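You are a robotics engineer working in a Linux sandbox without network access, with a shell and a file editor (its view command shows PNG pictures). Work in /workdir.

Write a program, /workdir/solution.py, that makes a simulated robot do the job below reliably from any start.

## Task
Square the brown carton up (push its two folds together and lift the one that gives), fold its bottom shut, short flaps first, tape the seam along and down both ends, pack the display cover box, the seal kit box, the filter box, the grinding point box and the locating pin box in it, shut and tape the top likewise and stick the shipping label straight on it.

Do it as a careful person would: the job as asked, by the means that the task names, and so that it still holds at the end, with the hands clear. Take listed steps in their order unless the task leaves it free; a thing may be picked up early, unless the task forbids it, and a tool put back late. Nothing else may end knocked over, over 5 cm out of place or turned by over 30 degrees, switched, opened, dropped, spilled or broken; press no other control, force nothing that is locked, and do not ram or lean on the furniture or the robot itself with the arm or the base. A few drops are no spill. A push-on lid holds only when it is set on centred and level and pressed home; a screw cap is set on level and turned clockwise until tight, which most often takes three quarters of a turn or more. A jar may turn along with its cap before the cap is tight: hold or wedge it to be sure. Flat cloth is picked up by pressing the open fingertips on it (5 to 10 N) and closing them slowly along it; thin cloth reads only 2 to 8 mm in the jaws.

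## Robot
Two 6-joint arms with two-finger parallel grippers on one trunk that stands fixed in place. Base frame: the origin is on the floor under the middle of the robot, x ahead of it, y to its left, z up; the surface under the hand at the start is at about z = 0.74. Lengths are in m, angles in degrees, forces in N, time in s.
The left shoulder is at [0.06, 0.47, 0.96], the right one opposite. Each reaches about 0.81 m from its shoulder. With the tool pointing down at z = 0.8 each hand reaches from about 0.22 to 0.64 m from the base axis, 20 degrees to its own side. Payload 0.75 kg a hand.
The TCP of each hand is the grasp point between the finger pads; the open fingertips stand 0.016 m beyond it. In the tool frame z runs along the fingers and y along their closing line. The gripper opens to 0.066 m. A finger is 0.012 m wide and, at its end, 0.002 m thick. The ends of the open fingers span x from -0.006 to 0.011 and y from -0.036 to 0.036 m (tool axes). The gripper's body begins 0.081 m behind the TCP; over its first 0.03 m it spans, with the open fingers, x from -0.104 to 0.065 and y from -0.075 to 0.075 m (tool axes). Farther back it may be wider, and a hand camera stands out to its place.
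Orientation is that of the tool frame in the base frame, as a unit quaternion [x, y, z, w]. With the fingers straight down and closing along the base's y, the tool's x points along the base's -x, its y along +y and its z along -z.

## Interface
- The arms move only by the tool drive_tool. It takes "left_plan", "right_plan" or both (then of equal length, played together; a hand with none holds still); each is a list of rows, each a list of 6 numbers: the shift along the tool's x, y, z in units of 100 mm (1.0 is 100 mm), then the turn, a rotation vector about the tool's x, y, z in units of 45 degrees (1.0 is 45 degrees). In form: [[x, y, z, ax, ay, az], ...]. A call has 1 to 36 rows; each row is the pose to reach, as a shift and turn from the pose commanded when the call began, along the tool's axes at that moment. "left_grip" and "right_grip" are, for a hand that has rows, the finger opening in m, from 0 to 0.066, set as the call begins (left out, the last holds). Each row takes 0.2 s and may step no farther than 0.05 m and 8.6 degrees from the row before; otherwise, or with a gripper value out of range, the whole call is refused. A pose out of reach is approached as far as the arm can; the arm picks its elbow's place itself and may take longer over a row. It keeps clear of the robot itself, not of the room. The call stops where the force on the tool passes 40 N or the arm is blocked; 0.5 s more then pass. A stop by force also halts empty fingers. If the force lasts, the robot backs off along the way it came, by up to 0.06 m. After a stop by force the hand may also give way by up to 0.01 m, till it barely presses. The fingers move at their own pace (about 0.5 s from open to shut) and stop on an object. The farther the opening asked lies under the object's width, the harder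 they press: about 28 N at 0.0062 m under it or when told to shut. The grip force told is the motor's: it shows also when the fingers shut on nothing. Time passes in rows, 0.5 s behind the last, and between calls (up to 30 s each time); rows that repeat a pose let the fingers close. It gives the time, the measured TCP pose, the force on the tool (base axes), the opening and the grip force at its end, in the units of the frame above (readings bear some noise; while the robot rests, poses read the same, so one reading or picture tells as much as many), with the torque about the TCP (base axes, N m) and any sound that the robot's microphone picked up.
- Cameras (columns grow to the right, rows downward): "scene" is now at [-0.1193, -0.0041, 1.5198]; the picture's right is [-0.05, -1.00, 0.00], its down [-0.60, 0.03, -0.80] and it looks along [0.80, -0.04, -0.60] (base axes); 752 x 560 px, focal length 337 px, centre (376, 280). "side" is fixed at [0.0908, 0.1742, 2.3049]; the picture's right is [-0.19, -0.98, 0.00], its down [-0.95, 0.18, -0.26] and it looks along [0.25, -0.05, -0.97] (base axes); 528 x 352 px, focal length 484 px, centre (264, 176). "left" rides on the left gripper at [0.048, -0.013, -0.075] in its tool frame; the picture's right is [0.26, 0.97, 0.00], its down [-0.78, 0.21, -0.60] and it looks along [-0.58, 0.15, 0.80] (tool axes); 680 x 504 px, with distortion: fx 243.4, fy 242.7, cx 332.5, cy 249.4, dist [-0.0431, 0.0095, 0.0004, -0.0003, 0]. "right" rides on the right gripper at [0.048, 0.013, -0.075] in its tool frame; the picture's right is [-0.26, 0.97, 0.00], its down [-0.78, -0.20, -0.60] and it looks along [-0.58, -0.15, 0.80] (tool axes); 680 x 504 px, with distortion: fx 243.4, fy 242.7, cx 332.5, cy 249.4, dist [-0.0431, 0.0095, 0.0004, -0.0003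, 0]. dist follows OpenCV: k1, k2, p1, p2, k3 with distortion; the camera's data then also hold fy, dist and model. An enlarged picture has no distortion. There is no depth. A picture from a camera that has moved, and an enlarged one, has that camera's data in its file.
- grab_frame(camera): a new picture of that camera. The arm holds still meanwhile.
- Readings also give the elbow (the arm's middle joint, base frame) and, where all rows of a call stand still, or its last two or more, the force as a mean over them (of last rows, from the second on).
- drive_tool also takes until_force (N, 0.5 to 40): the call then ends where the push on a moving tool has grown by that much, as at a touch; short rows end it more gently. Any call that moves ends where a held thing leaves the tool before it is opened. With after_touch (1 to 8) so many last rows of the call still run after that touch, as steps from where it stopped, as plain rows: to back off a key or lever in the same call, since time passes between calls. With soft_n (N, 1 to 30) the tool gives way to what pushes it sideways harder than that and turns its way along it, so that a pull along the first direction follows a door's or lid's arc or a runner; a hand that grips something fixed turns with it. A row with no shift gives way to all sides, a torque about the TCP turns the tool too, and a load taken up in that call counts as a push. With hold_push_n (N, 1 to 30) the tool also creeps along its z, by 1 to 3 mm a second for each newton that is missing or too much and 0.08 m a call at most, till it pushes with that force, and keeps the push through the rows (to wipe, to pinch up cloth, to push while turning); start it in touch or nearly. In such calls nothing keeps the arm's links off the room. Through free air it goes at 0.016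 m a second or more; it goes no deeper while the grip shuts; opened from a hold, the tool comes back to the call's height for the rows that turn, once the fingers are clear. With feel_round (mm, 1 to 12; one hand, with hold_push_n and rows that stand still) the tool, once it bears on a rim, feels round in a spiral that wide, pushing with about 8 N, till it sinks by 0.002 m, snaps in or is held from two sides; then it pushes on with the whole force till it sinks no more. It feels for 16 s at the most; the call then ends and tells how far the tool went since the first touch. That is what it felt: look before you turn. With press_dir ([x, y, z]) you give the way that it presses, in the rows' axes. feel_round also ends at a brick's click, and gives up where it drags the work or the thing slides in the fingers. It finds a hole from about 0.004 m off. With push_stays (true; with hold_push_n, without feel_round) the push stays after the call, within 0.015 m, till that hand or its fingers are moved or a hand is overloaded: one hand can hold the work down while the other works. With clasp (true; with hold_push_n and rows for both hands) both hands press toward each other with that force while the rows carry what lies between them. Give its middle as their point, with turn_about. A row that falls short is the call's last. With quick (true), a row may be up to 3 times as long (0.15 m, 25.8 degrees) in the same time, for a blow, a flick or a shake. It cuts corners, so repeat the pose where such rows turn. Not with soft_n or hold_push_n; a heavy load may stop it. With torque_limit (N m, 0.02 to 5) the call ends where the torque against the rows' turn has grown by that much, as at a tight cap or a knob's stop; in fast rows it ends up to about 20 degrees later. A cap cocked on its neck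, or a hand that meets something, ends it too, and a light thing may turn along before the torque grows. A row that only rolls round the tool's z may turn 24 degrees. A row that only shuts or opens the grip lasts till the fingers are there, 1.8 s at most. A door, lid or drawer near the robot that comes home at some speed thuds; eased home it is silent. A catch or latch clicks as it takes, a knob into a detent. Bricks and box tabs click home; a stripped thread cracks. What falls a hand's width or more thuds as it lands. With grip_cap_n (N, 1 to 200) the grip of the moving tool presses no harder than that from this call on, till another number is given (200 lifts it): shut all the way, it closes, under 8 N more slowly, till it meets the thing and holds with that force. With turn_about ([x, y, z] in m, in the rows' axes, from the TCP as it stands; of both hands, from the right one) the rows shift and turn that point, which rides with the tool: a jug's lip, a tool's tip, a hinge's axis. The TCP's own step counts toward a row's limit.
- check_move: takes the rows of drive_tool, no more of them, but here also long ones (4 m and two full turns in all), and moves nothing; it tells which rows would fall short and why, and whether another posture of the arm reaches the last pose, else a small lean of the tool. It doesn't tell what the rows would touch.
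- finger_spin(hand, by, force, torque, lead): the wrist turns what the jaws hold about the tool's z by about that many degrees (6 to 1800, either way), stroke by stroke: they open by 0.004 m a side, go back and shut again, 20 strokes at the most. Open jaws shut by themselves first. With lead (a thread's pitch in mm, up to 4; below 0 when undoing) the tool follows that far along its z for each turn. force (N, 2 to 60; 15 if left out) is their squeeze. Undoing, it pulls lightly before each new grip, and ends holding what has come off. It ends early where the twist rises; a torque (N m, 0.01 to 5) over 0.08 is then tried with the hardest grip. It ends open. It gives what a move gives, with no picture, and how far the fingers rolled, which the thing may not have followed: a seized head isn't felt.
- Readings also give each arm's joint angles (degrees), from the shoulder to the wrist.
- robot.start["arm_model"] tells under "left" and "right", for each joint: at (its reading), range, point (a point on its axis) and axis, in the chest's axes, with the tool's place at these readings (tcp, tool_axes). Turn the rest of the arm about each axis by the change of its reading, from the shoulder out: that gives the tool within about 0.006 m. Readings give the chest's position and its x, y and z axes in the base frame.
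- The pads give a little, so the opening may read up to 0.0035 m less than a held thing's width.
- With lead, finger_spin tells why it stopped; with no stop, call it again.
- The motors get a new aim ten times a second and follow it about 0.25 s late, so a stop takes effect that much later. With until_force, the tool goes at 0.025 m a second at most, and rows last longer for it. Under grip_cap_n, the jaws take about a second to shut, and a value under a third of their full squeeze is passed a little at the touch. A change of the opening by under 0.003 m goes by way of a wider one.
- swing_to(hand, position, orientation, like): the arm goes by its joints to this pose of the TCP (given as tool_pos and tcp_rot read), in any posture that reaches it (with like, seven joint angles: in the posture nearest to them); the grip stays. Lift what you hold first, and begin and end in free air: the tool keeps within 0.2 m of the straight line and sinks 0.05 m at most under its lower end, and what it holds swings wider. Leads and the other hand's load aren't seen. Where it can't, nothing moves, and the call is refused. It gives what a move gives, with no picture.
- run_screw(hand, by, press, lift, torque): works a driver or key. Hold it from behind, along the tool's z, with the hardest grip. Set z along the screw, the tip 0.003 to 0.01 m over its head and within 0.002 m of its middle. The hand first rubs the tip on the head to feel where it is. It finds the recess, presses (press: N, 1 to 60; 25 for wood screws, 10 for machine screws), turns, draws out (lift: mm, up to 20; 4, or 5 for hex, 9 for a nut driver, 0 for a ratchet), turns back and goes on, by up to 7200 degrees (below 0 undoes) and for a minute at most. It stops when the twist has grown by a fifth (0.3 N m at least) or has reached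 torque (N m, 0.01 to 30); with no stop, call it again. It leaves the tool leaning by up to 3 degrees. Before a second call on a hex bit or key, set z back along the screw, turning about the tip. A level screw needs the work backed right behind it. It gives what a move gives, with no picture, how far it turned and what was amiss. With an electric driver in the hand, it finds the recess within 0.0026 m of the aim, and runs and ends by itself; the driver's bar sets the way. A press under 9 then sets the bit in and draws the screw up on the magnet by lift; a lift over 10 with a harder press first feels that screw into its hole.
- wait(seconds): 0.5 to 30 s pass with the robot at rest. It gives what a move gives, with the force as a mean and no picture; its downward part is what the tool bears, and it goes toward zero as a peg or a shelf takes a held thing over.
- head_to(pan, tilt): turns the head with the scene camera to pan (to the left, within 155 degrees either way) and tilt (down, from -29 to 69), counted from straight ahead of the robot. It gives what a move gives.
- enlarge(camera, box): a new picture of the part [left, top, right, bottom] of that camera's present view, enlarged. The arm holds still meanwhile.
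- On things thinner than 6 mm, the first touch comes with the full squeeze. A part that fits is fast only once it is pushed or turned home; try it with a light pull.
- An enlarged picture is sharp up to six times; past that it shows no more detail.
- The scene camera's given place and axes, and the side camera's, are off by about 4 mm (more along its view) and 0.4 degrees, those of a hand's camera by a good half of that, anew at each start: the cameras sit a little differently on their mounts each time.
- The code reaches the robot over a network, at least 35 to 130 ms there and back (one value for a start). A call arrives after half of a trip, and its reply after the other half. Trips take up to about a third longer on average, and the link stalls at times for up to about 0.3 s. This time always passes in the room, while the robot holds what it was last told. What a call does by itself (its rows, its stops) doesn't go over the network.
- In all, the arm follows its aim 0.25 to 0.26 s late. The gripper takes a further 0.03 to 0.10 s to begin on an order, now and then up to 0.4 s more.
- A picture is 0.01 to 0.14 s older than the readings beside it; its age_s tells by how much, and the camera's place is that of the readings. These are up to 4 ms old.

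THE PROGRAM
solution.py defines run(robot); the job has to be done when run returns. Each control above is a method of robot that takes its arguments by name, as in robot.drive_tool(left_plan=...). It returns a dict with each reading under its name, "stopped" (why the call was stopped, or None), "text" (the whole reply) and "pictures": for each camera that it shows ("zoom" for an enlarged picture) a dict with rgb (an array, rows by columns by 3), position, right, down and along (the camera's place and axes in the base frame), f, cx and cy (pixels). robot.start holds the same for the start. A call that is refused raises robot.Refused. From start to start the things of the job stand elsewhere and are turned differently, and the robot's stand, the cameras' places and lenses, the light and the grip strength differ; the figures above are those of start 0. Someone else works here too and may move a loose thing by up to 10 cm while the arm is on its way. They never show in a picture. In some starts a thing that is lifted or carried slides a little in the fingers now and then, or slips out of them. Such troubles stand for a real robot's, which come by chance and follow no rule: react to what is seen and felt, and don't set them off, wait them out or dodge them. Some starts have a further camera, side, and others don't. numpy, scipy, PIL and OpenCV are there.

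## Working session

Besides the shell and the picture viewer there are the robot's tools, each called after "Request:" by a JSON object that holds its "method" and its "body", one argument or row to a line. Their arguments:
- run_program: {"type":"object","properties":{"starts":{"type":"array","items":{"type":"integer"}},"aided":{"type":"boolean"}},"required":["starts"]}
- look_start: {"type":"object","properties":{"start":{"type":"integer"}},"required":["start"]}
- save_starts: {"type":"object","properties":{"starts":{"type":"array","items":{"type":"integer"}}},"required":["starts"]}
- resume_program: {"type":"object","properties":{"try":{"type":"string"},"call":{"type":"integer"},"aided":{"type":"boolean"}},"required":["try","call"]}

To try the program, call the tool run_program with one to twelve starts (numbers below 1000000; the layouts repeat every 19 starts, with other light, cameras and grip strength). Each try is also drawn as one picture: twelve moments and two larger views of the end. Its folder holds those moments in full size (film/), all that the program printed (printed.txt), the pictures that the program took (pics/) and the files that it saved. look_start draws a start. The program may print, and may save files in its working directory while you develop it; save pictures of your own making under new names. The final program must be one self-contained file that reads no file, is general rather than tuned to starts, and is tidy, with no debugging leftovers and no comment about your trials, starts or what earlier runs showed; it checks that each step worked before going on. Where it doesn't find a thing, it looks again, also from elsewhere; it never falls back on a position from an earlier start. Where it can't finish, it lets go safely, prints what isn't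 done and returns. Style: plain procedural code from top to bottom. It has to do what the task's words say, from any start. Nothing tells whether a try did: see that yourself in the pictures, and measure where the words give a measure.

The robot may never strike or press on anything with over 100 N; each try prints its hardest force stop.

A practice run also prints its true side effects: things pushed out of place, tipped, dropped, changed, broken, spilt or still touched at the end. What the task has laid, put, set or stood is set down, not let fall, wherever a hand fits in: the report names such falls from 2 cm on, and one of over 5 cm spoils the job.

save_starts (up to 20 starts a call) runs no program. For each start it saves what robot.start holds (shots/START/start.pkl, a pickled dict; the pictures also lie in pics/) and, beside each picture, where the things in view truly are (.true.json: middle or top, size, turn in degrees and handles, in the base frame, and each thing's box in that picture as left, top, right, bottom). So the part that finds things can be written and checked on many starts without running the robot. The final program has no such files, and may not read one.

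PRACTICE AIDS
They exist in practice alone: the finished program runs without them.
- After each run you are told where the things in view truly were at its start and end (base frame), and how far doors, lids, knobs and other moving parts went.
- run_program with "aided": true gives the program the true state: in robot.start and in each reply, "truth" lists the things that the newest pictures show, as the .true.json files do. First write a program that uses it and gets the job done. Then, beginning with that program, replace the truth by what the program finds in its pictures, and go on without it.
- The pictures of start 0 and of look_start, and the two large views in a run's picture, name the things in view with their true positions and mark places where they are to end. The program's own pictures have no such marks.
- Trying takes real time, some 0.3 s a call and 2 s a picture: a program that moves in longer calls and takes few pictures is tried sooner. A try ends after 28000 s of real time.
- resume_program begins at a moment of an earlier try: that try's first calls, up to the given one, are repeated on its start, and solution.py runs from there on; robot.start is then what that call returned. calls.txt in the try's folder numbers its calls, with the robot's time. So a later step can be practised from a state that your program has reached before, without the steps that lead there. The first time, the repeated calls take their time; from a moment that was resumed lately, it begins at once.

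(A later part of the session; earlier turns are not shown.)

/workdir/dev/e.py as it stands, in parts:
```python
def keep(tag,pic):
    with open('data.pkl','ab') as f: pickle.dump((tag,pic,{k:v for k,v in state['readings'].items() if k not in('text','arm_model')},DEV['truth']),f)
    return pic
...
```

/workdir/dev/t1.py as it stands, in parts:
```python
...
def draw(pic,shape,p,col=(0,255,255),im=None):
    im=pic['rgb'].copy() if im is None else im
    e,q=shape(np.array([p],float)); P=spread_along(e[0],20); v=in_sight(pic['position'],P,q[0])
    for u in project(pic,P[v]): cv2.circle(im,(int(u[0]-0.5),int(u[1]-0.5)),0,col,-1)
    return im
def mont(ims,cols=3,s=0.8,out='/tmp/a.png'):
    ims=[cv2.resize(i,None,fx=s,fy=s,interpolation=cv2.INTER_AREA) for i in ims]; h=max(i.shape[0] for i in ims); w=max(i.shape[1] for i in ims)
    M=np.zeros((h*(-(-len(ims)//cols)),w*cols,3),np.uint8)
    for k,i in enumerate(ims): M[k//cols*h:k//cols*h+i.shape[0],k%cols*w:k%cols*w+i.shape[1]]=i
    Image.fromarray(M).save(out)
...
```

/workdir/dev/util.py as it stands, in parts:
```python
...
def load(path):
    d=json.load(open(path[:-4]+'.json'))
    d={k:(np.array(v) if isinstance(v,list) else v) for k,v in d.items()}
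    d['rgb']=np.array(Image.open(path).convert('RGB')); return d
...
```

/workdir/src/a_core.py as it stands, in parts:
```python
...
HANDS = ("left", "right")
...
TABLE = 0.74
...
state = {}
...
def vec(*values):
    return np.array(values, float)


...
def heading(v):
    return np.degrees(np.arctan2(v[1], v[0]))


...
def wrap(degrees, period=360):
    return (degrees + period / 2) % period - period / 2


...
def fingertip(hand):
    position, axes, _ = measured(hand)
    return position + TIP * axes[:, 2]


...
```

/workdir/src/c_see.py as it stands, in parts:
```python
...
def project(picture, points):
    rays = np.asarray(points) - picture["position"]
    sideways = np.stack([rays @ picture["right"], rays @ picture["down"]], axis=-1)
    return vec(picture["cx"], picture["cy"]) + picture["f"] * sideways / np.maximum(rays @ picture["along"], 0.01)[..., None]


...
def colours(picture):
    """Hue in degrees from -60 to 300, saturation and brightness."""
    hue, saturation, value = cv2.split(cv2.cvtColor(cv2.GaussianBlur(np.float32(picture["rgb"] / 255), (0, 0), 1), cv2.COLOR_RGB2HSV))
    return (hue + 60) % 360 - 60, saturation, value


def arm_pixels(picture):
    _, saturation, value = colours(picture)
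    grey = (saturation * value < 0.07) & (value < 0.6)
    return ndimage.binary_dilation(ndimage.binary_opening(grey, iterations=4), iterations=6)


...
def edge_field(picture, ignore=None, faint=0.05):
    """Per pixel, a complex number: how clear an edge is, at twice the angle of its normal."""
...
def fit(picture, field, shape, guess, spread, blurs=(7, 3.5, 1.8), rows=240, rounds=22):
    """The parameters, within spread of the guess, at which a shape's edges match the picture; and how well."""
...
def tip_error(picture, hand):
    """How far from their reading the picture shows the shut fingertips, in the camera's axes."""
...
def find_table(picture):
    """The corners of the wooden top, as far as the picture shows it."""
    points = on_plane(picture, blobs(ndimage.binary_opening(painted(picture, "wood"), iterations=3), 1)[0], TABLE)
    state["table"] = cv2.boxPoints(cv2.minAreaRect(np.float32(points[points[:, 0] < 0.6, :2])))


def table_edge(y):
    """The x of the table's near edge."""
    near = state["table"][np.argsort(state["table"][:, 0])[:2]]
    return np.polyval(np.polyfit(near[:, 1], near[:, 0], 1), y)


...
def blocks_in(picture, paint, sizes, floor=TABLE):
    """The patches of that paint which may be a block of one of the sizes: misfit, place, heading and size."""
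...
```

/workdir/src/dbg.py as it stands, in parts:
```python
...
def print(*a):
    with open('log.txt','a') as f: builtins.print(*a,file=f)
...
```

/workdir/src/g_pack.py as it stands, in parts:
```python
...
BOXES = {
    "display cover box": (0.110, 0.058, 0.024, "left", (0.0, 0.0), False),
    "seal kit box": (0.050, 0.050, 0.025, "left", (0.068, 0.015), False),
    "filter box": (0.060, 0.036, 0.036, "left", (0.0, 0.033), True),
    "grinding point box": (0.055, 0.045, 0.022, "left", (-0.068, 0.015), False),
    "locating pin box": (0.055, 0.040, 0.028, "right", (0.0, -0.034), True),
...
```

Request:
{"method": "run_program", "body": {
  "starts": [0,1,2,3,5,9,13,16],
  "aided": true
}}

```text
start 0: the program ran to its end; ended at 15 s after 18 calls; force stops 0; side effects: none; picture: runs/051_start0/film.png
truly, at the start (base frame, m): brown carton middle [0.477, 0.098, 0.742], turned -82.0 degrees; display cover box middle [0.477, 0.328, 0.752], turned 59.0 degrees; brown carton inside top [0.433, 0.092, 0.818], turned -82.0 degrees; seal kit box middle [0.451, 0.477, 0.752], turned -38.0 degrees; filter box middle [0.571, 0.459, 0.758], turned 168.0 degrees; grinding point box middle [0.515, 0.562, 0.751], turned -122.0 degrees; locating pin box middle [0.475, -0.473, 0.754], turned -141.0 degrees; shipping label middle [0.674, 0.413, 0.815], turned -101.0 degrees; brown carton left bottom flap middle [0.388, 0.121, 0.748], turned to 0.0 degrees (shut 90.0, open 0.0); brown carton left wall middle [0.472, 0.133, 0.748], turned to 2.0 degrees (shut 90.0, open 0.0); brown carton left top flap middle [0.557, 0.144, 0.748], turned to 0.0 degrees (shut 90.0, open 0.0); brown carton front bottom flap middle [0.389, 0.086, 0.742], turned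 to 0.0 degrees (shut 90.0, open 0.0); label feeder middle [0.7, 0.407, 0.777], turned -101.0 degrees; brown carton front top flap middle [0.565, 0.11, 0.742], turned to 0.0 degrees (shut 90.0, open 0.0); red tape gun middle [0.593, -0.31, 0.769], turned 3.0 degrees
truly, at the end (base frame, m): brown carton middle [0.477, 0.098, 0.742], turned -82.0 degrees; display cover box middle [0.477, 0.328, 0.752], turned 59.0 degrees; brown carton inside top [0.433, 0.092, 0.818], turned -82.0 degrees; seal kit box middle [0.451, 0.477, 0.752], turned -38.0 degrees; filter box middle [0.571, 0.459, 0.758], turned 168.0 degrees; grinding point box middle [0.515, 0.562, 0.751], turned -122.0 degrees; locating pin box middle [0.475, -0.473, 0.754], turned -141.0 degrees; shipping label middle [0.674, 0.413, 0.815], turned -101.0 degrees; brown carton left bottom flap middle [0.388, 0.121, 0.748], turned to 0.0 degrees (shut 90.0, open 0.0); brown carton back bottom flap middle [0.41, -0.063, 0.751], turned to 0.0 degrees (shut 90.0, open 0.0); brown carton front bottom flap middle [0.389, 0.086, 0.742], turned to 0.0 degrees (shut 90.0, open 0.0); brown carton right bottom flap middle [0.419, -0.097, 0.744], turned to -0.0 degrees (shut 90.0, open 0.0); brown carton left wall middle [0.472, 0.133, 0.748], turned to 2.0 degrees (shut 90.0, open 0.0); brown carton back wall middle [0.498, -0.051, 0.751], turned to 178.0 degrees (shut 90.0, open 0.0); brown carton left top flap middle [0.557, 0.144, 0.748], turned to 0.0 degrees (shut 90.0, open 0.0); brown carton front top flap middle [0.565, 0.11, 0.742], turned to 0.0 degrees (shut 90.0, open 0.0)
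truly, parts that move: brown carton left bottom flap turns from 90 (shut) to 0 (open) degrees: 0 at the start, 0 to 0 on the way, 0 at the end; brown carton left wall turns from 90 (shut) to 0 (open) degrees: 2 at the start, 2 to 2 on the way, 2 at the end; brown carton left top flap turns from 90 (shut) to 0 (open) degrees: 0 at the start, 0 to 0 on the way, 0 at the end; brown carton front bottom flap turns from 90 (shut) to 0 (open) degrees: 0 at the start, 0 to 0 on the way, 0 at the end; brown carton front top flap turns from 90 (shut) to 0 (open) degrees: 0 at the start, 0 to 0 on the way, 0 at the end; brown carton back bottom flap turns from 90 (shut) to 0 (open) degrees: 0 at the start, 0 to 0 on the way, 0 at the end; brown carton back wall turns from 90 (shut) to 0 (open) degrees: 178 at the start, 178 to 178 on the way, 178 at the end; brown carton back top flap turns from 90 (shut) to 0 (open) degrees: 0 at the start, 0 to 0 on the way, 0 at the end

start 1: the program ran to its end; ended at 16 s after 18 calls; force stops 0; side effects: none; picture: runs/051_start1/film.png
truly, at the start (base frame, m): display cover box middle [0.549, 0.441, 0.752], turned 48.0 degrees; brown carton inside top [0.444, 0.165, 0.818], turned -87.0 degrees; seal kit box middle [0.703, 0.211, 0.752], turned 19.0 degrees; filter box middle [0.455, 0.586, 0.758], turned 146.0 degrees; grinding point box middle [0.44, 0.333, 0.751], turned 132.0 degrees; locating pin box middle [0.478, -0.398, 0.754], turned -130.0 degrees; shipping label middle [0.673, 0.417, 0.815], turned -80.0 degrees; brown carton back bottom flap middle [0.408, 0.013, 0.751], turned to 0.0 degrees (shut 90.0, open 0.0); brown carton front bottom flap middle [0.4, 0.163, 0.742], turned to 0.0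 degrees (shut 90.0, open 0.0); brown carton back wall middle [0.497, 0.018, 0.751], turned to 178.0 degrees (shut 90.0, open 0.0); brown carton left bottom flap middle [0.402, 0.198, 0.748], turned to 0.0 degrees (shut 90.0, open 0.0); brown carton left wall middle [0.487, 0.202, 0.748], turned to 2.0 degrees (shut 90.0, open 0.0); brown carton back top flap middle [0.585, 0.022, 0.751], turned to 0.0 degrees (shut 90.0, open 0.0); brown carton front top flap middle [0.577, 0.172, 0.742], turned to 0.0 degrees (shut 90.0, open 0.0); brown carton left top flap middle [0.572, 0.207, 0.748], turned to 0.0 degrees (shut 90.0, open 0.0); label feeder middle [0.699, 0.421, 0.777], turned -80.0 degrees
truly, at the end (base frame, m): brown carton middle [0.489, 0.167, 0.742], turned -87.0 degrees; display cover box middle [0.549, 0.441, 0.752], turned 48.0 degrees; brown carton inside top [0.444, 0.165, 0.818], turned -87.0 degrees; seal kit box middle [0.703, 0.211, 0.752], turned 19.0 degrees; filter box middle [0.455, 0.586, 0.758], turned 146.0 degrees; grinding point box middle [0.44, 0.333, 0.751], turned 132.0 degrees; locating pin box middle [0.478, -0.398, 0.754], turned -130.0 degrees; shipping label middle [0.673, 0.417, 0.815], turned -80.0 degrees; brown carton front bottom flap middle [0.4, 0.163, 0.742], turned to 0.0 degrees (shut 90.0, open 0.0); brown carton left bottom flap middle [0.402, 0.198, 0.748], turned to 0.0 degrees (shut 90.0, open 0.0); brown carton back bottom flap middle [0.408, 0.013, 0.751], turned to 0.0 degrees (shut 90.0, open 0.0); brown carton right bottom flap middle [0.414, -0.022, 0.744], turned to -0.0 degrees (shut 90.0, open 0.0); brown carton left wall middle [0.487, 0.202, 0.748], turned to 2.0 degrees (shut 90.0, open 0.0); brown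 carton back wall middle [0.497, 0.018, 0.751], turned to 178.0 degrees (shut 90.0, open 0.0); brown carton front top flap middle [0.577, 0.172, 0.742], turned to 0.0 degrees (shut 90.0, open 0.0); brown carton left top flap middle [0.572, 0.207, 0.748], turned to 0.0 degrees (shut 90.0, open 0.0)
truly, parts that move: brown carton back bottom flap turns from 90 (shut) to 0 (open) degrees: 0 at the start, 0 to 0 on the way, 0 at the end; brown carton front bottom flap turns from 90 (shut) to 0 (open) degrees: 0 at the start, 0 to 0 on the way, 0 at the end; brown carton back wall turns from 90 (shut) to 0 (open) degrees: 178 at the start, 178 to 178 on the way, 178 at the end; brown carton left bottom flap turns from 90 (shut) to 0 (open) degrees: 0 at the start, 0 to 0 on the way, 0 at the end; brown carton left wall turns from 90 (shut) to 0 (open) degrees: 2 at the start, 2 to 2 on the way, 2 at the end; brown carton back top flap turns from 90 (shut) to 0 (open) degrees: 0 at the start, 0 to 0 on the way, 0 at the end; brown carton front top flap turns from 90 (shut) to 0 (open) degrees: 0 at the start, 0 to 0 on the way, 0 at the end; brown carton left top flap turns from 90 (shut) to 0 (open) degrees: 0 at the start, 0 to 0 on the way, 0 at the end

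start 2: the program ran to its end; ended at 16 s after 18 calls; force stops 0; side effects: none; picture: runs/051_start2/film.png
truly, at the start (base frame, m): brown carton middle [0.465, 0.125, 0.742], turned -90.0 degrees; display cover box middle [0.344, 0.31, 0.752], turned -98.0 degrees; brown carton inside top [0.42, 0.125, 0.818], turned -90.0 degrees; seal kit box middle [0.67, 0.221, 0.752], turned -18.0 degrees; filter box middle [0.489, 0.428, 0.758], turned -147.0 degrees; grinding point box middle [0.357, 0.568, 0.751], turned 152.0 degrees; locating pin box middle [0.484, -0.443, 0.754], turned -180.0 degrees; shipping label middle [0.6, 0.37, 0.815], turned -90.0 degrees; brown carton back bottom flap middle [0.376, -0.025, 0.751], turned to 0.0 degrees (shut 90.0, open 0.0); brown carton back wall middle [0.465, -0.025, 0.751], turned to 178.0 degrees (shut 90.0, open 0.0); brown carton front bottom flap middle [0.376, 0.125, 0.742], turned to 0.0 degrees (shut 90.0, open 0.0); brown carton left bottom flap middle [0.38, 0.16, 0.748], turned to 0.0 degrees (shut 90.0, open 0.0); brown carton left wall middle [0.465, 0.16, 0.748], turned to 2.0 degrees (shut 90.0, open 0.0); brown carton back top flap middle [0.554, -0.025, 0.751], turned to 0.0 degrees (shut 90.0, open 0.0); label feeder middle [0.626, 0.37, 0.777], turned -90.0 degrees; brown carton front top flap middle [0.554, 0.125, 0.742], turned to 0.0 degrees (shut 90.0, open 0.0)
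truly, at the end (base frame, m): brown carton middle [0.465, 0.125, 0.742], turned -90.0 degrees; display cover box middle [0.344, 0.31, 0.752], turned -98.0 degrees; brown carton inside top [0.42, 0.125, 0.818], turned -90.0 degrees; seal kit box middle [0.67, 0.221, 0.752], turned -18.0 degrees; filter box middle [0.489, 0.428, 0.758], turned -147.0 degrees; grinding point box middle [0.357, 0.568, 0.751], turned 152.0 degrees; locating pin box middle [0.484, -0.443, 0.754], turned -180.0 degrees; shipping label middle [0.6, 0.37, 0.815], turned -90.0 degrees; brown carton right bottom flap middle [0.38, -0.06, 0.744], turned to -0.0 degrees (shut 90.0, open 0.0); brown carton front bottom flap middle [0.376, 0.125, 0.742], turned to 0.0 degrees (shut 90.0, open 0.0); brown carton left bottom flap middle [0.38, 0.16, 0.748], turned to 0.0 degrees (shut 90.0, open 0.0); brown carton back bottom flap middle [0.376, -0.025, 0.751], turned to 0.0 degrees (shut 90.0, open 0.0); brown carton left wall middle [0.465, 0.16, 0.748], turned to 2.0 degrees (shut 90.0, open 0.0); brown carton back wall middle [0.465, -0.025, 0.751], turned to 178.0 degrees (shut 90.0, open 0.0); brown carton left top flap middle [0.55, 0.16, 0.748], turned to 0.0 degrees (shut 90.0, open 0.0); brown carton front top flap middle [0.554, 0.125, 0.742], turned to 0.0 degrees (shut 90.0, open 0.0)
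truly, parts that move: brown carton back bottom flap turns from 90 (shut) to 0 (open) degrees: 0 at the start, 0 to 0 on the way, 0 at the end; brown carton back wall turns from 90 (shut) to 0 (open) degrees: 178 at the start, 178 to 178 on the way, 178 at the end; brown carton front bottom flap turns from 90 (shut) to 0 (open) degrees: 0 at the start, 0 to 0 on the way, 0 at the end; brown carton left bottom flap turns from 90 (shut) to 0 (open) degrees: 0 at the start, 0 to 0 on the way, 0 at the end; brown carton left wall turns from 90 (shut) to 0 (open) degrees: 2 at the start, 2 to 2 on the way, 2 at the end; brown carton back top flap turns from 90 (shut) to 0 (open) degrees: 0 at the start, 0 to 0 on the way, 0 at the end; brown carton front top flap turns from 90 (shut) to 0 (open) degrees: 0 at the start, 0 to 0 on the way, 0 at the end; brown carton left top flap turns from 90 (shut) to 0 (open) degrees: 0 at the start, 0 to 0 on the way, 0 at the end

start 3: the program ran to its end; ended at 15 s after 18 calls; force stops 0; side effects: none; picture: runs/051_start3/film.png
truly, at the start (base frame, m): brown carton middle [0.462, 0.083, 0.742], turned -81.0 degrees; display cover box middle [0.542, 0.396, 0.752], turned 148.0 degrees; brown carton inside top [0.418, 0.076, 0.818], turned -81.0 degrees; seal kit box middle [0.595, 0.288, 0.752], turned -13.0 degrees; filter box middle [0.68, 0.16, 0.758], turned 85.0 degrees; grinding point box middle [0.583, 0.532, 0.751], turned -148.0 degrees; locating pin box middle [0.517, -0.459, 0.754], turned -40.0 degrees; shipping label middle [0.709, 0.371, 0.815], turned -80.0 degrees; brown carton back bottom flap middle [0.396, -0.079, 0.751], turned to 0.0 degrees (shut 90.0, open 0.0); brown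 carton back wall middle [0.484, -0.065, 0.751], turned to 178.0 degrees (shut 90.0, open 0.0); brown carton front bottom flap middle [0.374, 0.07, 0.742], turned to 0.0 degrees (shut 90.0, open 0.0); brown carton left bottom flap middle [0.373, 0.105, 0.748], turned to 0.0 degrees (shut 90.0, open 0.0); brown carton left wall middle [0.456, 0.118, 0.748], turned to 2.0 degrees (shut 90.0, open 0.0); brown carton back top flap middle [0.572, -0.052, 0.751], turned to 0.0 degrees (shut 90.0, open 0.0); brown carton left top flap middle [0.54, 0.13, 0.748], turned to 0.0 degrees (shut 90.0, open 0.0); brown carton front top flap middle [0.55, 0.096, 0.742], turned to 0.0 degrees (shut 90.0, open 0.0)
truly, at the end (base frame, m): brown carton middle [0.462, 0.083, 0.742], turned -81.0 degrees; display cover box middle [0.542, 0.396, 0.752], turned 148.0 degrees; brown carton inside top [0.418, 0.076, 0.818], turned -81.0 degrees; seal kit box middle [0.595, 0.288, 0.752], turned -13.0 degrees; filter box middle [0.68, 0.16, 0.758], turned 85.0 degrees; grinding point box middle [0.583, 0.532, 0.751], turned -148.0 degrees; locating pin box middle [0.517, -0.459, 0.754], turned -40.0 degrees; shipping label middle [0.709, 0.371, 0.815], turned -80.0 degrees; brown carton left bottom flap middle [0.373, 0.105, 0.748], turned to 0.0 degrees (shut 90.0, open 0.0); brown carton back bottom flap middle [0.396, -0.079, 0.751], turned to 0.0 degrees (shut 90.0, open 0.0); brown carton right bottom flap middle [0.406, -0.113, 0.744], turned to -0.0 degrees (shut 90.0, open 0.0); brown carton front bottom flap middle [0.374, 0.07, 0.742], turned to 0.0 degrees (shut 90.0, open 0.0); brown carton left wall middle [0.456, 0.118, 0.748], turned to 2.0 degrees (shut 90.0, open 0.0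); brown carton back wall middle [0.484, -0.065, 0.751], turned to 178.0 degrees (shut 90.0, open 0.0); brown carton left top flap middle [0.54, 0.13, 0.748], turned to 0.0 degrees (shut 90.0, open 0.0); brown carton front top flap middle [0.55, 0.096, 0.742], turned to 0.0 degrees (shut 90.0, open 0.0)
truly, parts that move: brown carton back bottom flap turns from 90 (shut) to 0 (open) degrees: 0 at the start, 0 to 0 on the way, 0 at the end; brown carton back wall turns from 90 (shut) to 0 (open) degrees: 178 at the start, 178 to 178 on the way, 178 at the end; brown carton front bottom flap turns from 90 (shut) to 0 (open) degrees: 0 at the start, 0 to 0 on the way, 0 at the end; brown carton left bottom flap turns from 90 (shut) to 0 (open) degrees: 0 at the start, 0 to 0 on the way, 0 at the end; brown carton left wall turns from 90 (shut) to 0 (open) degrees: 2 at the start, 2 to 2 on the way, 2 at the end; brown carton back top flap turns from 90 (shut) to 0 (open) degrees: 0 at the start, 0 to 0 on the way, 0 at the end; brown carton left top flap turns from 90 (shut) to 0 (open) degrees: 0 at the start, 0 to 0 on the way, 0 at the end; brown carton front top flap turns from 90 (shut) to 0 (open) degrees: 0 at the start, 0 to 0 on the way, 0 at the end

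start 5: the program ran to its end; ended at 17 s after 18 calls; force stops 0; side effects: none; picture: runs/051_start5/film.png
truly, at the start (base frame, m): brown carton middle [0.395, 0.077, 0.742], turned -82.0 degrees; display cover box middle [0.472, 0.318, 0.752], turned -164.0 degrees; brown carton inside top [0.351, 0.07, 0.818], turned -82.0 degrees; seal kit box middle [0.377, 0.444, 0.752], turned 110.0 degrees; filter box middle [0.346, 0.322, 0.758], turned 103.0 degrees; grinding point box middle [0.402, 0.533, 0.751], turned 24.0 degrees; locating pin box middle [0.341, -0.448, 0.754], turned -9.0 degrees; shipping label middle [0.682, 0.29, 0.815], turned -117.0 degrees; brown carton back bottom flap middle [0.328, -0.084, 0.751], turned to 0.0 degrees (shut 90.0, open 0.0); brown carton back wall middle [0.416, -0.072, 0.751], turned to 178.0 degrees (shut 90.0, open 0.0); brown carton front bottom flap middle [0.307, 0.064, 0.742], turned to 0.0 degrees (shut 90.0, open 0.0); brown carton left bottom flap middle [0.306, 0.099, 0.748], turned to 0.0 degrees (shut 90.0, open 0.0); brown carton left wall middle [0.39, 0.111, 0.748], turned to 2.0 degrees (shut 90.0, open 0.0); brown carton back top flap middle [0.504, -0.059, 0.751], turned to 0.0 degrees (shut 90.0, open 0.0); brown carton front top flap middle [0.483, 0.09, 0.742], turned to 0.0 degrees (shut 90.0, open 0.0); brown carton left top flap middle [0.474, 0.124, 0.748], turned to 0.0 degrees (shut 90.0, open 0.0)
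truly, at the end (base frame, m): brown carton middle [0.395, 0.077, 0.742], turned -82.0 degrees; display cover box middle [0.472, 0.318, 0.752], turned -164.0 degrees; brown carton inside top [0.351, 0.07, 0.818], turned -82.0 degrees; seal kit box middle [0.377, 0.444, 0.752], turned 110.0 degrees; filter box middle [0.346, 0.322, 0.758], turned 103.0 degrees; grinding point box middle [0.402, 0.533, 0.751], turned 24.0 degrees; locating pin box middle [0.341, -0.448, 0.754], turned -9.0 degrees; shipping label middle [0.682, 0.29, 0.815], turned -117.0 degrees; brown carton left wall middle [0.39, 0.111, 0.748], turned to 2.0 degrees (shut 90.0, open 0.0); brown carton back wall middle [0.416, -0.072, 0.751], turned to 178.0 degrees (shut 90.0, open 0.0); brown carton back bottom flap middle [0.328, -0.084, 0.751], turned to 0.0 degrees (shut 90.0, open 0.0); brown carton left bottom flap middle [0.306, 0.099, 0.748], turned to 0.0 degrees (shut 90.0, open 0.0); brown carton front bottom flap middle [0.307, 0.064, 0.742], turned to 0.0 degrees (shut 90.0, open 0.0); brown carton left top flap middle [0.474, 0.124, 0.748], turned to 0.0 degrees (shut 90.0, open 0.0); brown carton front top flap middle [0.483, 0.09, 0.742], turned to 0.0 degrees (shut 90.0, open 0.0); brown carton back top flap middle [0.504, -0.059, 0.751], turned to 0.0 degrees (shut 90.0, open 0.0)
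truly, parts that move: brown carton back bottom flap turns from 90 (shut) to 0 (open) degrees: 0 at the start, 0 to 0 on the way, 0 at the end; brown carton back wall turns from 90 (shut) to 0 (open) degrees: 178 at the start, 178 to 178 on the way, 178 at the end; brown carton front bottom flap turns from 90 (shut) to 0 (open) degrees: 0 at the start, 0 to 0 on the way, 0 at the end; brown carton left bottom flap turns from 90 (shut) to 0 (open) degrees: 0 at the start, 0 to 0 on the way, 0 at the end; brown carton left wall turns from 90 (shut) to 0 (open) degrees: 2 at the start, 2 to 2 on the way, 2 at the end; brown carton back top flap turns from 90 (shut) to 0 (open) degrees: 0 at the start, 0 to 0 on the way, 0 at the end; brown carton front top flap turns from 90 (shut) to 0 (open) degrees: 0 at the start, 0 to 0 on the way, 0 at the end; brown carton left top flap turns from 90 (shut) to 0 (open) degrees: 0 at the start, 0 to 0 on the way, 0 at the end

start 9: the program ran to its end; ended at 18 s after 18 calls; force stops 0; side effects: none; picture: runs/051_start9/film.png
truly, at the start (base frame, m): brown carton middle [0.365, 0.125, 0.742], turned -90.0 degrees; display cover box middle [0.272, 0.505, 0.752], turned -140.0 degrees; brown carton inside top [0.32, 0.125, 0.818], turned -90.0 degrees; seal kit box middle [0.482, 0.479, 0.752], turned 111.0 degrees; filter box middle [0.377, 0.296, 0.758], turned -62.0 degrees; grinding point box middle [0.383, 0.47, 0.751], turned 166.0 degrees; locating pin box middle [0.348, -0.465, 0.754], turned 28.0 degrees; shipping label middle [0.5, 0.37, 0.815], turned -90.0 degrees; brown carton back bottom flap middle [0.276, -0.025, 0.751], turned to 0.0 degrees (shut 90.0, open 0.0); brown carton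 back wall middle [0.365, -0.025, 0.751], turned to 178.0 degrees (shut 90.0, open 0.0); brown carton front bottom flap middle [0.276, 0.125, 0.742], turned to 0.0 degrees (shut 90.0, open 0.0); label feeder middle [0.526, 0.37, 0.777], turned -90.0 degrees; brown carton left bottom flap middle [0.28, 0.16, 0.748], turned to 0.0 degrees (shut 90.0, open 0.0); brown carton back top flap middle [0.454, -0.025, 0.751], turned to 0.0 degrees (shut 90.0, open 0.0); brown carton left wall middle [0.365, 0.16, 0.748], turned to 2.0 degrees (shut 90.0, open 0.0); brown carton front top flap middle [0.454, 0.125, 0.742], turned to 0.0 degrees (shut 90.0, open 0.0)
truly, at the end (base frame, m): brown carton middle [0.365, 0.125, 0.742], turned -90.0 degrees; display cover box middle [0.272, 0.505, 0.752], turned -140.0 degrees; brown carton inside top [0.32, 0.125, 0.818], turned -90.0 degrees; seal kit box middle [0.482, 0.479, 0.752], turned 111.0 degrees; filter box middle [0.377, 0.296, 0.758], turned -62.0 degrees; grinding point box middle [0.383, 0.47, 0.751], turned 166.0 degrees; locating pin box middle [0.348, -0.465, 0.754], turned 28.0 degrees; shipping label middle [0.5, 0.37, 0.815], turned -90.0 degrees; brown carton left wall middle [0.365, 0.16, 0.748], turned to 2.0 degrees (shut 90.0, open 0.0); brown carton back wall middle [0.365, -0.025, 0.751], turned to 178.0 degrees (shut 90.0, open 0.0); brown carton front top flap middle [0.454, 0.125, 0.742], turned to 0.0 degrees (shut 90.0, open 0.0); brown carton left top flap middle [0.45, 0.16, 0.748], turned to 0.0 degrees (shut 90.0, open 0.0); brown carton back top flap middle [0.454, -0.025, 0.751], turned to 0.0 degrees (shut 90.0, open 0.0); brown carton front bottom flap middle [0.276, 0.125, 0.742], turned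 to 0.0 degrees (shut 90.0, open 0.0); brown carton left bottom flap middle [0.28, 0.16, 0.748], turned to 0.0 degrees (shut 90.0, open 0.0); brown carton back bottom flap middle [0.276, -0.025, 0.751], turned to 0.0 degrees (shut 90.0, open 0.0)
truly, parts that move: brown carton back bottom flap turns from 90 (shut) to 0 (open) degrees: 0 at the start, 0 to 0 on the way, 0 at the end; brown carton back wall turns from 90 (shut) to 0 (open) degrees: 178 at the start, 178 to 178 on the way, 178 at the end; brown carton front bottom flap turns from 90 (shut) to 0 (open) degrees: 0 at the start, 0 to 0 on the way, 0 at the end; brown carton left bottom flap turns from 90 (shut) to 0 (open) degrees: 0 at the start, 0 to 0 on the way, 0 at the end; brown carton back top flap turns from 90 (shut) to 0 (open) degrees: 0 at the start, 0 to 0 on the way, 0 at the end; brown carton left wall turns from 90 (shut) to 0 (open) degrees: 2 at the start, 2 to 2 on the way, 2 at the end; brown carton front top flap turns from 90 (shut) to 0 (open) degrees: 0 at the start, 0 to 0 on the way, 0 at the end; brown carton left top flap turns from 90 (shut) to 0 (open) degrees: 0 at the start, 0 to 0 on the way, 0 at the end

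start 13: the program ran to its end; ended at 17 s after 18 calls; force stops 0; side effects: none; picture: runs/051_start13/film.png
truly, at the start (base frame, m): brown carton middle [0.465, 0.125, 0.742], turned -90.0 degrees; display cover box middle [0.365, 0.35, 0.752], turned -90.0 degrees; brown carton inside top [0.42, 0.125, 0.818], turned -90.0 degrees; seal kit box middle [0.448, 0.422, 0.752], turned 3.0 degrees; filter box middle [0.468, 0.499, 0.758], turned 61.0 degrees; grinding point box middle [0.48, 0.349, 0.751], turned 47.0 degrees; locating pin box middle [0.341, -0.442, 0.754], turned 92.0 degrees; shipping label middle [0.6, 0.37, 0.815], turned -90.0 degrees; brown carton back bottom flap middle [0.376, -0.025, 0.751], turned to 0.0 degrees (shut 90.0, open 0.0); label feeder middle [0.626, 0.37, 0.777], turned -90.0 degrees; brown carton back wall middle [0.465, -0.025, 0.751], turned to 178.0 degrees (shut 90.0, open 0.0); brown carton front bottom flap middle [0.376, 0.125, 0.742], turned to 0.0 degrees (shut 90.0, open 0.0); brown carton left bottom flap middle [0.38, 0.16, 0.748], turned to 0.0 degrees (shut 90.0, open 0.0); brown carton left wall middle [0.465, 0.16, 0.748], turned to 2.0 degrees (shut 90.0, open 0.0); brown carton left top flap middle [0.55, 0.16, 0.748], turned to 0.0 degrees (shut 90.0, open 0.0); brown carton back top flap middle [0.554, -0.025, 0.751], turned to 0.0 degrees (shut 90.0, open 0.0)
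truly, at the end (base frame, m): brown carton middle [0.465, 0.125, 0.742], turned -90.0 degrees; display cover box middle [0.365, 0.35, 0.752], turned -90.0 degrees; brown carton inside top [0.42, 0.125, 0.818], turned -90.0 degrees; seal kit box middle [0.448, 0.422, 0.752], turned 3.0 degrees; filter box middle [0.468, 0.499, 0.758], turned 61.0 degrees; grinding point box middle [0.48, 0.349, 0.751], turned 47.0 degrees; locating pin box middle [0.341, -0.442, 0.754], turned 92.0 degrees; shipping label middle [0.6, 0.37, 0.815], turned -90.0 degrees; brown carton front bottom flap middle [0.376, 0.125, 0.742], turned to 0.0 degrees (shut 90.0, open 0.0); brown carton left bottom flap middle [0.38, 0.16, 0.748], turned to 0.0 degrees (shut 90.0, open 0.0); brown carton right bottom flap middle [0.38, -0.06, 0.744], turned to -0.0 degrees (shut 90.0, open 0.0); brown carton back bottom flap middle [0.376, -0.025, 0.751], turned to 0.0 degrees (shut 90.0, open 0.0); brown carton left wall middle [0.465, 0.16, 0.748], turned to 2.0 degrees (shut 90.0, open 0.0); brown carton back wall middle [0.465, -0.025, 0.751], turned to 178.0 degrees (shut 90.0, open 0.0); brown carton left top flap middle [0.55, 0.16, 0.748], turned to 0.0 degrees (shut 90.0, open 0.0); brown carton front top flap middle [0.554, 0.125, 0.742], turned to 0.0 degrees (shut 90.0, open 0.0)
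truly, parts that move: brown carton back bottom flap turns from 90 (shut) to 0 (open) degrees: 0 at the start, 0 to 0 on the way, 0 at the end; brown carton back wall turns from 90 (shut) to 0 (open) degrees: 178 at the start, 178 to 178 on the way, 178 at the end; brown carton front bottom flap turns from 90 (shut) to 0 (open) degrees: 0 at the start, 0 to 0 on the way, 0 at the end; brown carton left bottom flap turns from 90 (shut) to 0 (open) degrees: 0 at the start, 0 to 0 on the way, 0 at the end; brown carton left wall turns from 90 (shut) to 0 (open) degrees: 2 at the start, 2 to 2 on the way, 2 at the end; brown carton left top flap turns from 90 (shut) to 0 (open) degrees: 0 at the start, 0 to 0 on the way, 0 at the end; brown carton back top flap turns from 90 (shut) to 0 (open) degrees: 0 at the start, 0 to 0 on the way, 0 at the end; brown carton front top flap turns from 90 (shut) to 0 (open) degrees: 0 at the start, 0 to 0 on the way, 0 at the end

start 16: the program ran to its end; ended at 15 s after 18 calls; force stops 0; side effects: none; picture: runs/051_start16/film.png
truly, at the start (base frame, m): brown carton middle [0.358, 0.083, 0.742], turned -92.0 degrees; display cover box middle [0.354, 0.332, 0.752], turned -74.0 degrees; brown carton inside top [0.313, 0.084, 0.818], turned -92.0 degrees; seal kit box middle [0.46, 0.492, 0.752], turned -147.0 degrees; filter box middle [0.48, 0.368, 0.758], turned 174.0 degrees; grinding point box middle [0.339, 0.46, 0.751], turned -42.0 degrees; locating pin box middle [0.304, -0.471, 0.754], turned 162.0 degrees; shipping label middle [0.611, 0.327, 0.815], turned -80.0 degrees; brown carton front bottom flap middle [0.269, 0.086, 0.742], turned to 0.0 degrees (shut 90.0, open 0.0); brown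 carton back bottom flap middle [0.264, -0.064, 0.751], turned to 0.0 degrees (shut 90.0, open 0.0); brown carton left bottom flap middle [0.274, 0.121, 0.748], turned to 0.0 degrees (shut 90.0, open 0.0); brown carton back wall middle [0.353, -0.067, 0.751], turned to 178.0 degrees (shut 90.0, open 0.0); brown carton left wall middle [0.359, 0.118, 0.748], turned to 2.0 degrees (shut 90.0, open 0.0); brown carton front top flap middle [0.447, 0.08, 0.742], turned to 0.0 degrees (shut 90.0, open 0.0); brown carton left top flap middle [0.444, 0.115, 0.748], turned to 0.0 degrees (shut 90.0, open 0.0); brown carton back top flap middle [0.442, -0.07, 0.751], turned to 0.0 degrees (shut 90.0, open 0.0)
truly, at the end (base frame, m): brown carton middle [0.358, 0.083, 0.742], turned -92.0 degrees; display cover box middle [0.354, 0.332, 0.752], turned -74.0 degrees; brown carton inside top [0.313, 0.084, 0.818], turned -92.0 degrees; seal kit box middle [0.46, 0.492, 0.752], turned -147.0 degrees; filter box middle [0.48, 0.368, 0.758], turned 174.0 degrees; grinding point box middle [0.339, 0.46, 0.751], turned -42.0 degrees; locating pin box middle [0.304, -0.471, 0.754], turned 162.0 degrees; shipping label middle [0.611, 0.327, 0.815], turned -80.0 degrees; brown carton left wall middle [0.359, 0.118, 0.748], turned to 2.0 degrees (shut 90.0, open 0.0); brown carton back wall middle [0.353, -0.067, 0.751], turned to 178.0 degrees (shut 90.0, open 0.0); brown carton left top flap middle [0.444, 0.115, 0.748], turned to 0.0 degrees (shut 90.0, open 0.0); brown carton back top flap middle [0.442, -0.07, 0.751], turned to 0.0 degrees (shut 90.0, open 0.0); brown carton front top flap middle [0.447, 0.08, 0.742], turned to 0.0 degrees (shut 90.0, open 0.0); brown carton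 left bottom flap middle [0.274, 0.121, 0.748], turned to 0.0 degrees (shut 90.0, open 0.0); brown carton front bottom flap middle [0.269, 0.086, 0.742], turned to 0.0 degrees (shut 90.0, open 0.0); brown carton back bottom flap middle [0.264, -0.064, 0.751], turned to 0.0 degrees (shut 90.0, open 0.0)
truly, parts that move: brown carton front bottom flap turns from 90 (shut) to 0 (open) degrees: 0 at the start, 0 to 0 on the way, 0 at the end; brown carton back bottom flap turns from 90 (shut) to 0 (open) degrees: 0 at the start, 0 to 0 on the way, 0 at the end; brown carton left bottom flap turns from 90 (shut) to 0 (open) degrees: 0 at the start, 0 to 0 on the way, 0 at the end; brown carton back wall turns from 90 (shut) to 0 (open) degrees: 178 at the start, 178 to 178 on the way, 178 at the end; brown carton left wall turns from 90 (shut) to 0 (open) degrees: 2 at the start, 2 to 2 on the way, 2 at the end; brown carton front top flap turns from 90 (shut) to 0 (open) degrees: 0 at the start, 0 to 0 on the way, 0 at the end; brown carton left top flap turns from 90 (shut) to 0 (open) degrees: 0 at the start, 0 to 0 on the way, 0 at the end; brown carton back top flap turns from 90 (shut) to 0 (open) degrees: 0 at the start, 0 to 0 on the way, 0 at the end
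```

```bash
cd /workdir; cat >> dev/t1.py <<'E'
import pickle
def data(d):
    out={}
    with open(d+'/data.pkl','rb') as f:
        while True:
            try: tag,pic,rd,tr=pickle.load(f)
            except EOFError: return out
            out[tag]=(pic,rd,{t['name']:t for t in tr or []})
E
cat > /tmp/t.py <<'E'
exec(open('/workdir/dev/t1.py').read())
ims=[]
for d in sorted(glob.glob('/workdir/runs/051_*')):
    D=data(d); T={}
    for k in D: T.update(D[k][2])
    find_table(D['over'][0]); print(d[-7:],'edge %.3f %.3f'%(table_edge(0.3),table_edge(-0.3)),end=' ')
    pic=D['flat'][0]; p,m=fit(pic,edge_field(pic,arm_pixels(pic),0.03),flat_carton,(0.43,0.1,-90),(.16,.12,30),blurs=(12,6,3,1.6),rows=500)
    c=T['brown carton']; e=vec(p[0]-c['centre'][0],p[1]-c['centre'][1],0); print('flat m %.2f'%m,(e*1000).round(1)[:2],'%.1f'%(p[2]-c['yaw']),end=' ')
    cam=lambda e:(vec(e@pic['right'],e@pic['down']+0*e[0])*1000).round(1)
    P=vec(*c['centre']); seen=(project(pic,P+e)-project(pic,P))*((P-pic['position'])@pic['along'])/pic['f']; print('=',(seen*1000).round(1))
    ims.append(draw(pic,flat_carton,p))
    s='     tips '
    for k in range(3):
        pk,state['readings'],_=D['tips%d'%k]
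        for h in HANDS:
            q=dict(pk); q['rgb']=pk['rgb'].copy(); u=int(project(pk,vec(.42,0,.9))[0])
            if h=='left': q['rgb'][:,u:]=200
            else: q['rgb'][:,:u]=200
            s+=str(((tip_error(q,h)[:2]-seen)*1000).round(1))
        s+=' | '
    for h in HANDS:
        pk,state['readings'],_=D['hand '+h]; s+=str((tip_error(pk,h)*1000).round(1)[:2])
    print(s); s='     boxes '
    for n,paint in zip(list(BOXES)+['shipping label'],('white','green','yellow','red','blue','white')):
        size=vec(*BOXES[n][:3]) if n in BOXES else vec(.114,.076,0)
        f=sorted([b for k in ('left1','left2','gun') for b in blocks_in(D[k][0],paint,[size],TABLE if n in BOXES else .815)],key=lambda b:b[0])
        if not f: s+=n[:4]+' none '; continue
        s+='%s %.1f %s %.0f '%(n[:4],f[0][0]*1000,((f[0][1]-vec(*T[n]['centre']))[:2]*1000-e[:2]*1000).round(),wrap(heading(f[0][2])-T[n]['yaw'],90))
    print(s)
for k in ('tips0','tips1','hand left','hand right'): ims.append(D[k][0]['rgb'])
mont(ims,4,0.6)
E
python3 /tmp/t.py
```

```text
_start0 edge 0.307 0.308 flat m 0.33 [7.8 0.6] 0.2 = [-0.1 -6.1]
     tips [-5.5 -9.9][-2.3 10.9] | [ 0.3 -3.1][-4.2  6.9] | [0.7 5. ][-5.8  8. ] | [ 2.  -9.5][-2.8 -8.5]
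     boxes disp 0.7 [-2.  3.] -0 seal 1.3 [-2.  3.] -1 filt 0.3 [-1.  4.] 1 grin 0.7 [-3.  4.] 0 loca 0.9 [ 0. -5.] 0 ship 1.5 [0. 3.] -1 
_start1 edge 0.310 0.310 flat m 0.30 [ 2.2 -2.5] 0.1 = [ 2.7 -1.7]
     tips [ -7.4 -12.5][  4.1 -13.7] | [-2.2 -3.1][-4.  -5.8] | [-3.6  4.4][-5.9  4.7] | [ 2.6 -6. ][-0.5 -5.7]
     boxes disp 4.7 [190.  12.] 31 seal 2.0 [-5. -1.] -1 filt 1.0 [ 0. -2.] 1 grin 1.1 [-2. -0.] -0 loca 1.6 [-6.  6.] -0 ship 1.2 [-4. -2.] 0 
start13 edge 0.258 0.257 flat m 0.32 [ 4.8 -3.5] -0.2 = [ 3.9 -3.8]
     tips [ 4.5 15.1][-1.3  4.8] | [ 3.4 12. ][-3.7  4.3] | [0.7 8.5][-3.2  6.3] | [ 0.6 -6.4][-2.4 -6.7]
     boxes disp 1.0 [-0.  5.] -0 seal 1.4 [0. 5.] 1 filt 0.6 [0. 5.] 0 grin 0.6 [-0.  4.] 1 loca 5.9 [-97. 977.] -2 ship 2.1 [2. 4.] -2 
start16 edge 0.213 0.213 flat m 0.24 [182.3   0.6] 1.0 = [   9.5 -137.1]
     tips [ -7.6 140.2][-11.3 142.6] | [ -8.  142.7][-13.4 140.5] | [-13.1 141.2][-14.6 142.3] | [ 1.8 -8.6][-2.8 -5.8]
     boxes disp 3.2 [-173.   11.] -6 seal 0.9 [-176.   11.] -1 filt 0.4 [-176.    8.] 0 grin 0.2 [-178.   10.] -1 loca 22.7 [ 311. -179.] -10 ship 1.0 [-175.    7.] -1 
_start2 edge 0.263 0.262 flat m 0.31 [14.9 -4.9] -0.3 = [  6.1 -11.6]
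     tips [-5.3 -2.3][-9.  19.6] | [-0.3 -0.6][-8.1 15.4] | [2.1 5.3][-6.1 11.2] | [ 0.9 -6.7][-0.5 -7.4]
     boxes disp 1.1 [-0.  4.] 0 seal 1.2 [3. 1.] 1 filt 0.6 [2. 3.] -0 grin 0.8 [0. 4.] -1 loca 1.1 [-5. -4.] 0 ship 2.2 [2. 3.] -1 
_start3 edge 0.318 0.318 flat m 0.33 [13.8 -4.7] -0.7 = [  5.4 -10.8]
     tips [-1.4 32.4][  9.5 -14.9] | [4.2 3.6][ 0.1 -6.8] | [5.4 7. ][-2.1  4.6] | [ 1.4 -8.3][-0.8 -6.2]
     boxes disp 1.0 [4. 4.] 2 seal 0.9 [3. 1.] 0 filt 14.6 [20. 26.] 20 grin 0.6 [4. 4.] -0 loca 0.8 [-4. -7.] -1 ship 2.8 [5. 2.] -2 
_start5 edge 0.214 0.215 flat m 0.32 [-4.8 -3.4] 0.8 = [3.1 4. ]Traceback (most recent call last):
  File "/tmp/t.py", line 19, in <module>
    s+=str(((tip_error(q,h)[:2]-seen)*1000).round(1))
             ~~~~~~~~~^^^^^
  File "<string>", line 489, in tip_error
    return umr_maximum(a, axis, None, out, keepdims, initial, where)
ValueError: zero-size array to reduction operation maximum which has no identity
```

View /tmp/a.png

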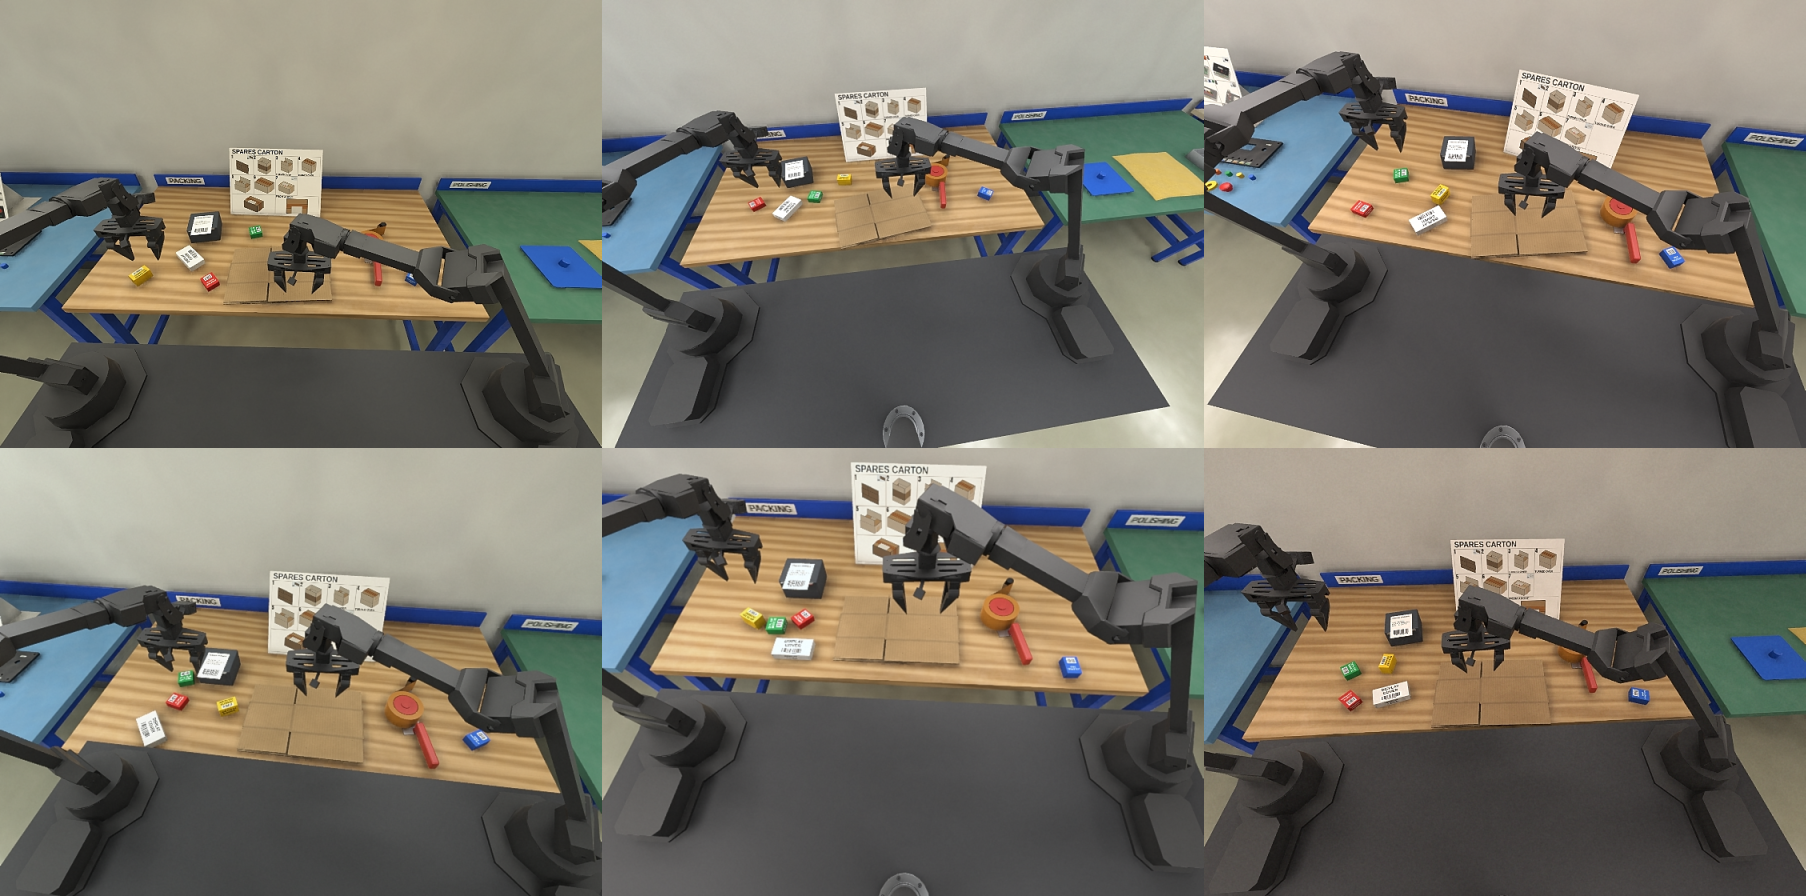

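```bash
cd /workdir; cat > /tmp/t.py <<'E'
exec(open('/workdir/dev/t1.py').read())
ims=[]
for d in ('0','5','3'):
    D=data('/workdir/runs/051_start'+d)
    for k in ('tips0','tips1','tips2','hand left'):
        pk,state['readings'],_=D[k]; im=pk['rgb'].copy(); _,s,v=colours(pk)
        m=(v < 0.5 * np.percentile(v, 80)) & (s*v < 0.11); im[m^ndimage.binary_erosion(m)]=(0,255,0)
        for h in HANDS: cv2.circle(im,tuple(project(pk,fingertip(h)).astype(int).tolist()),3,(255,0,0),-1)
        ims.append(im)
mont(ims,4,0.6)
E
python3 /tmp/t.py
```

```text
(no output)
```

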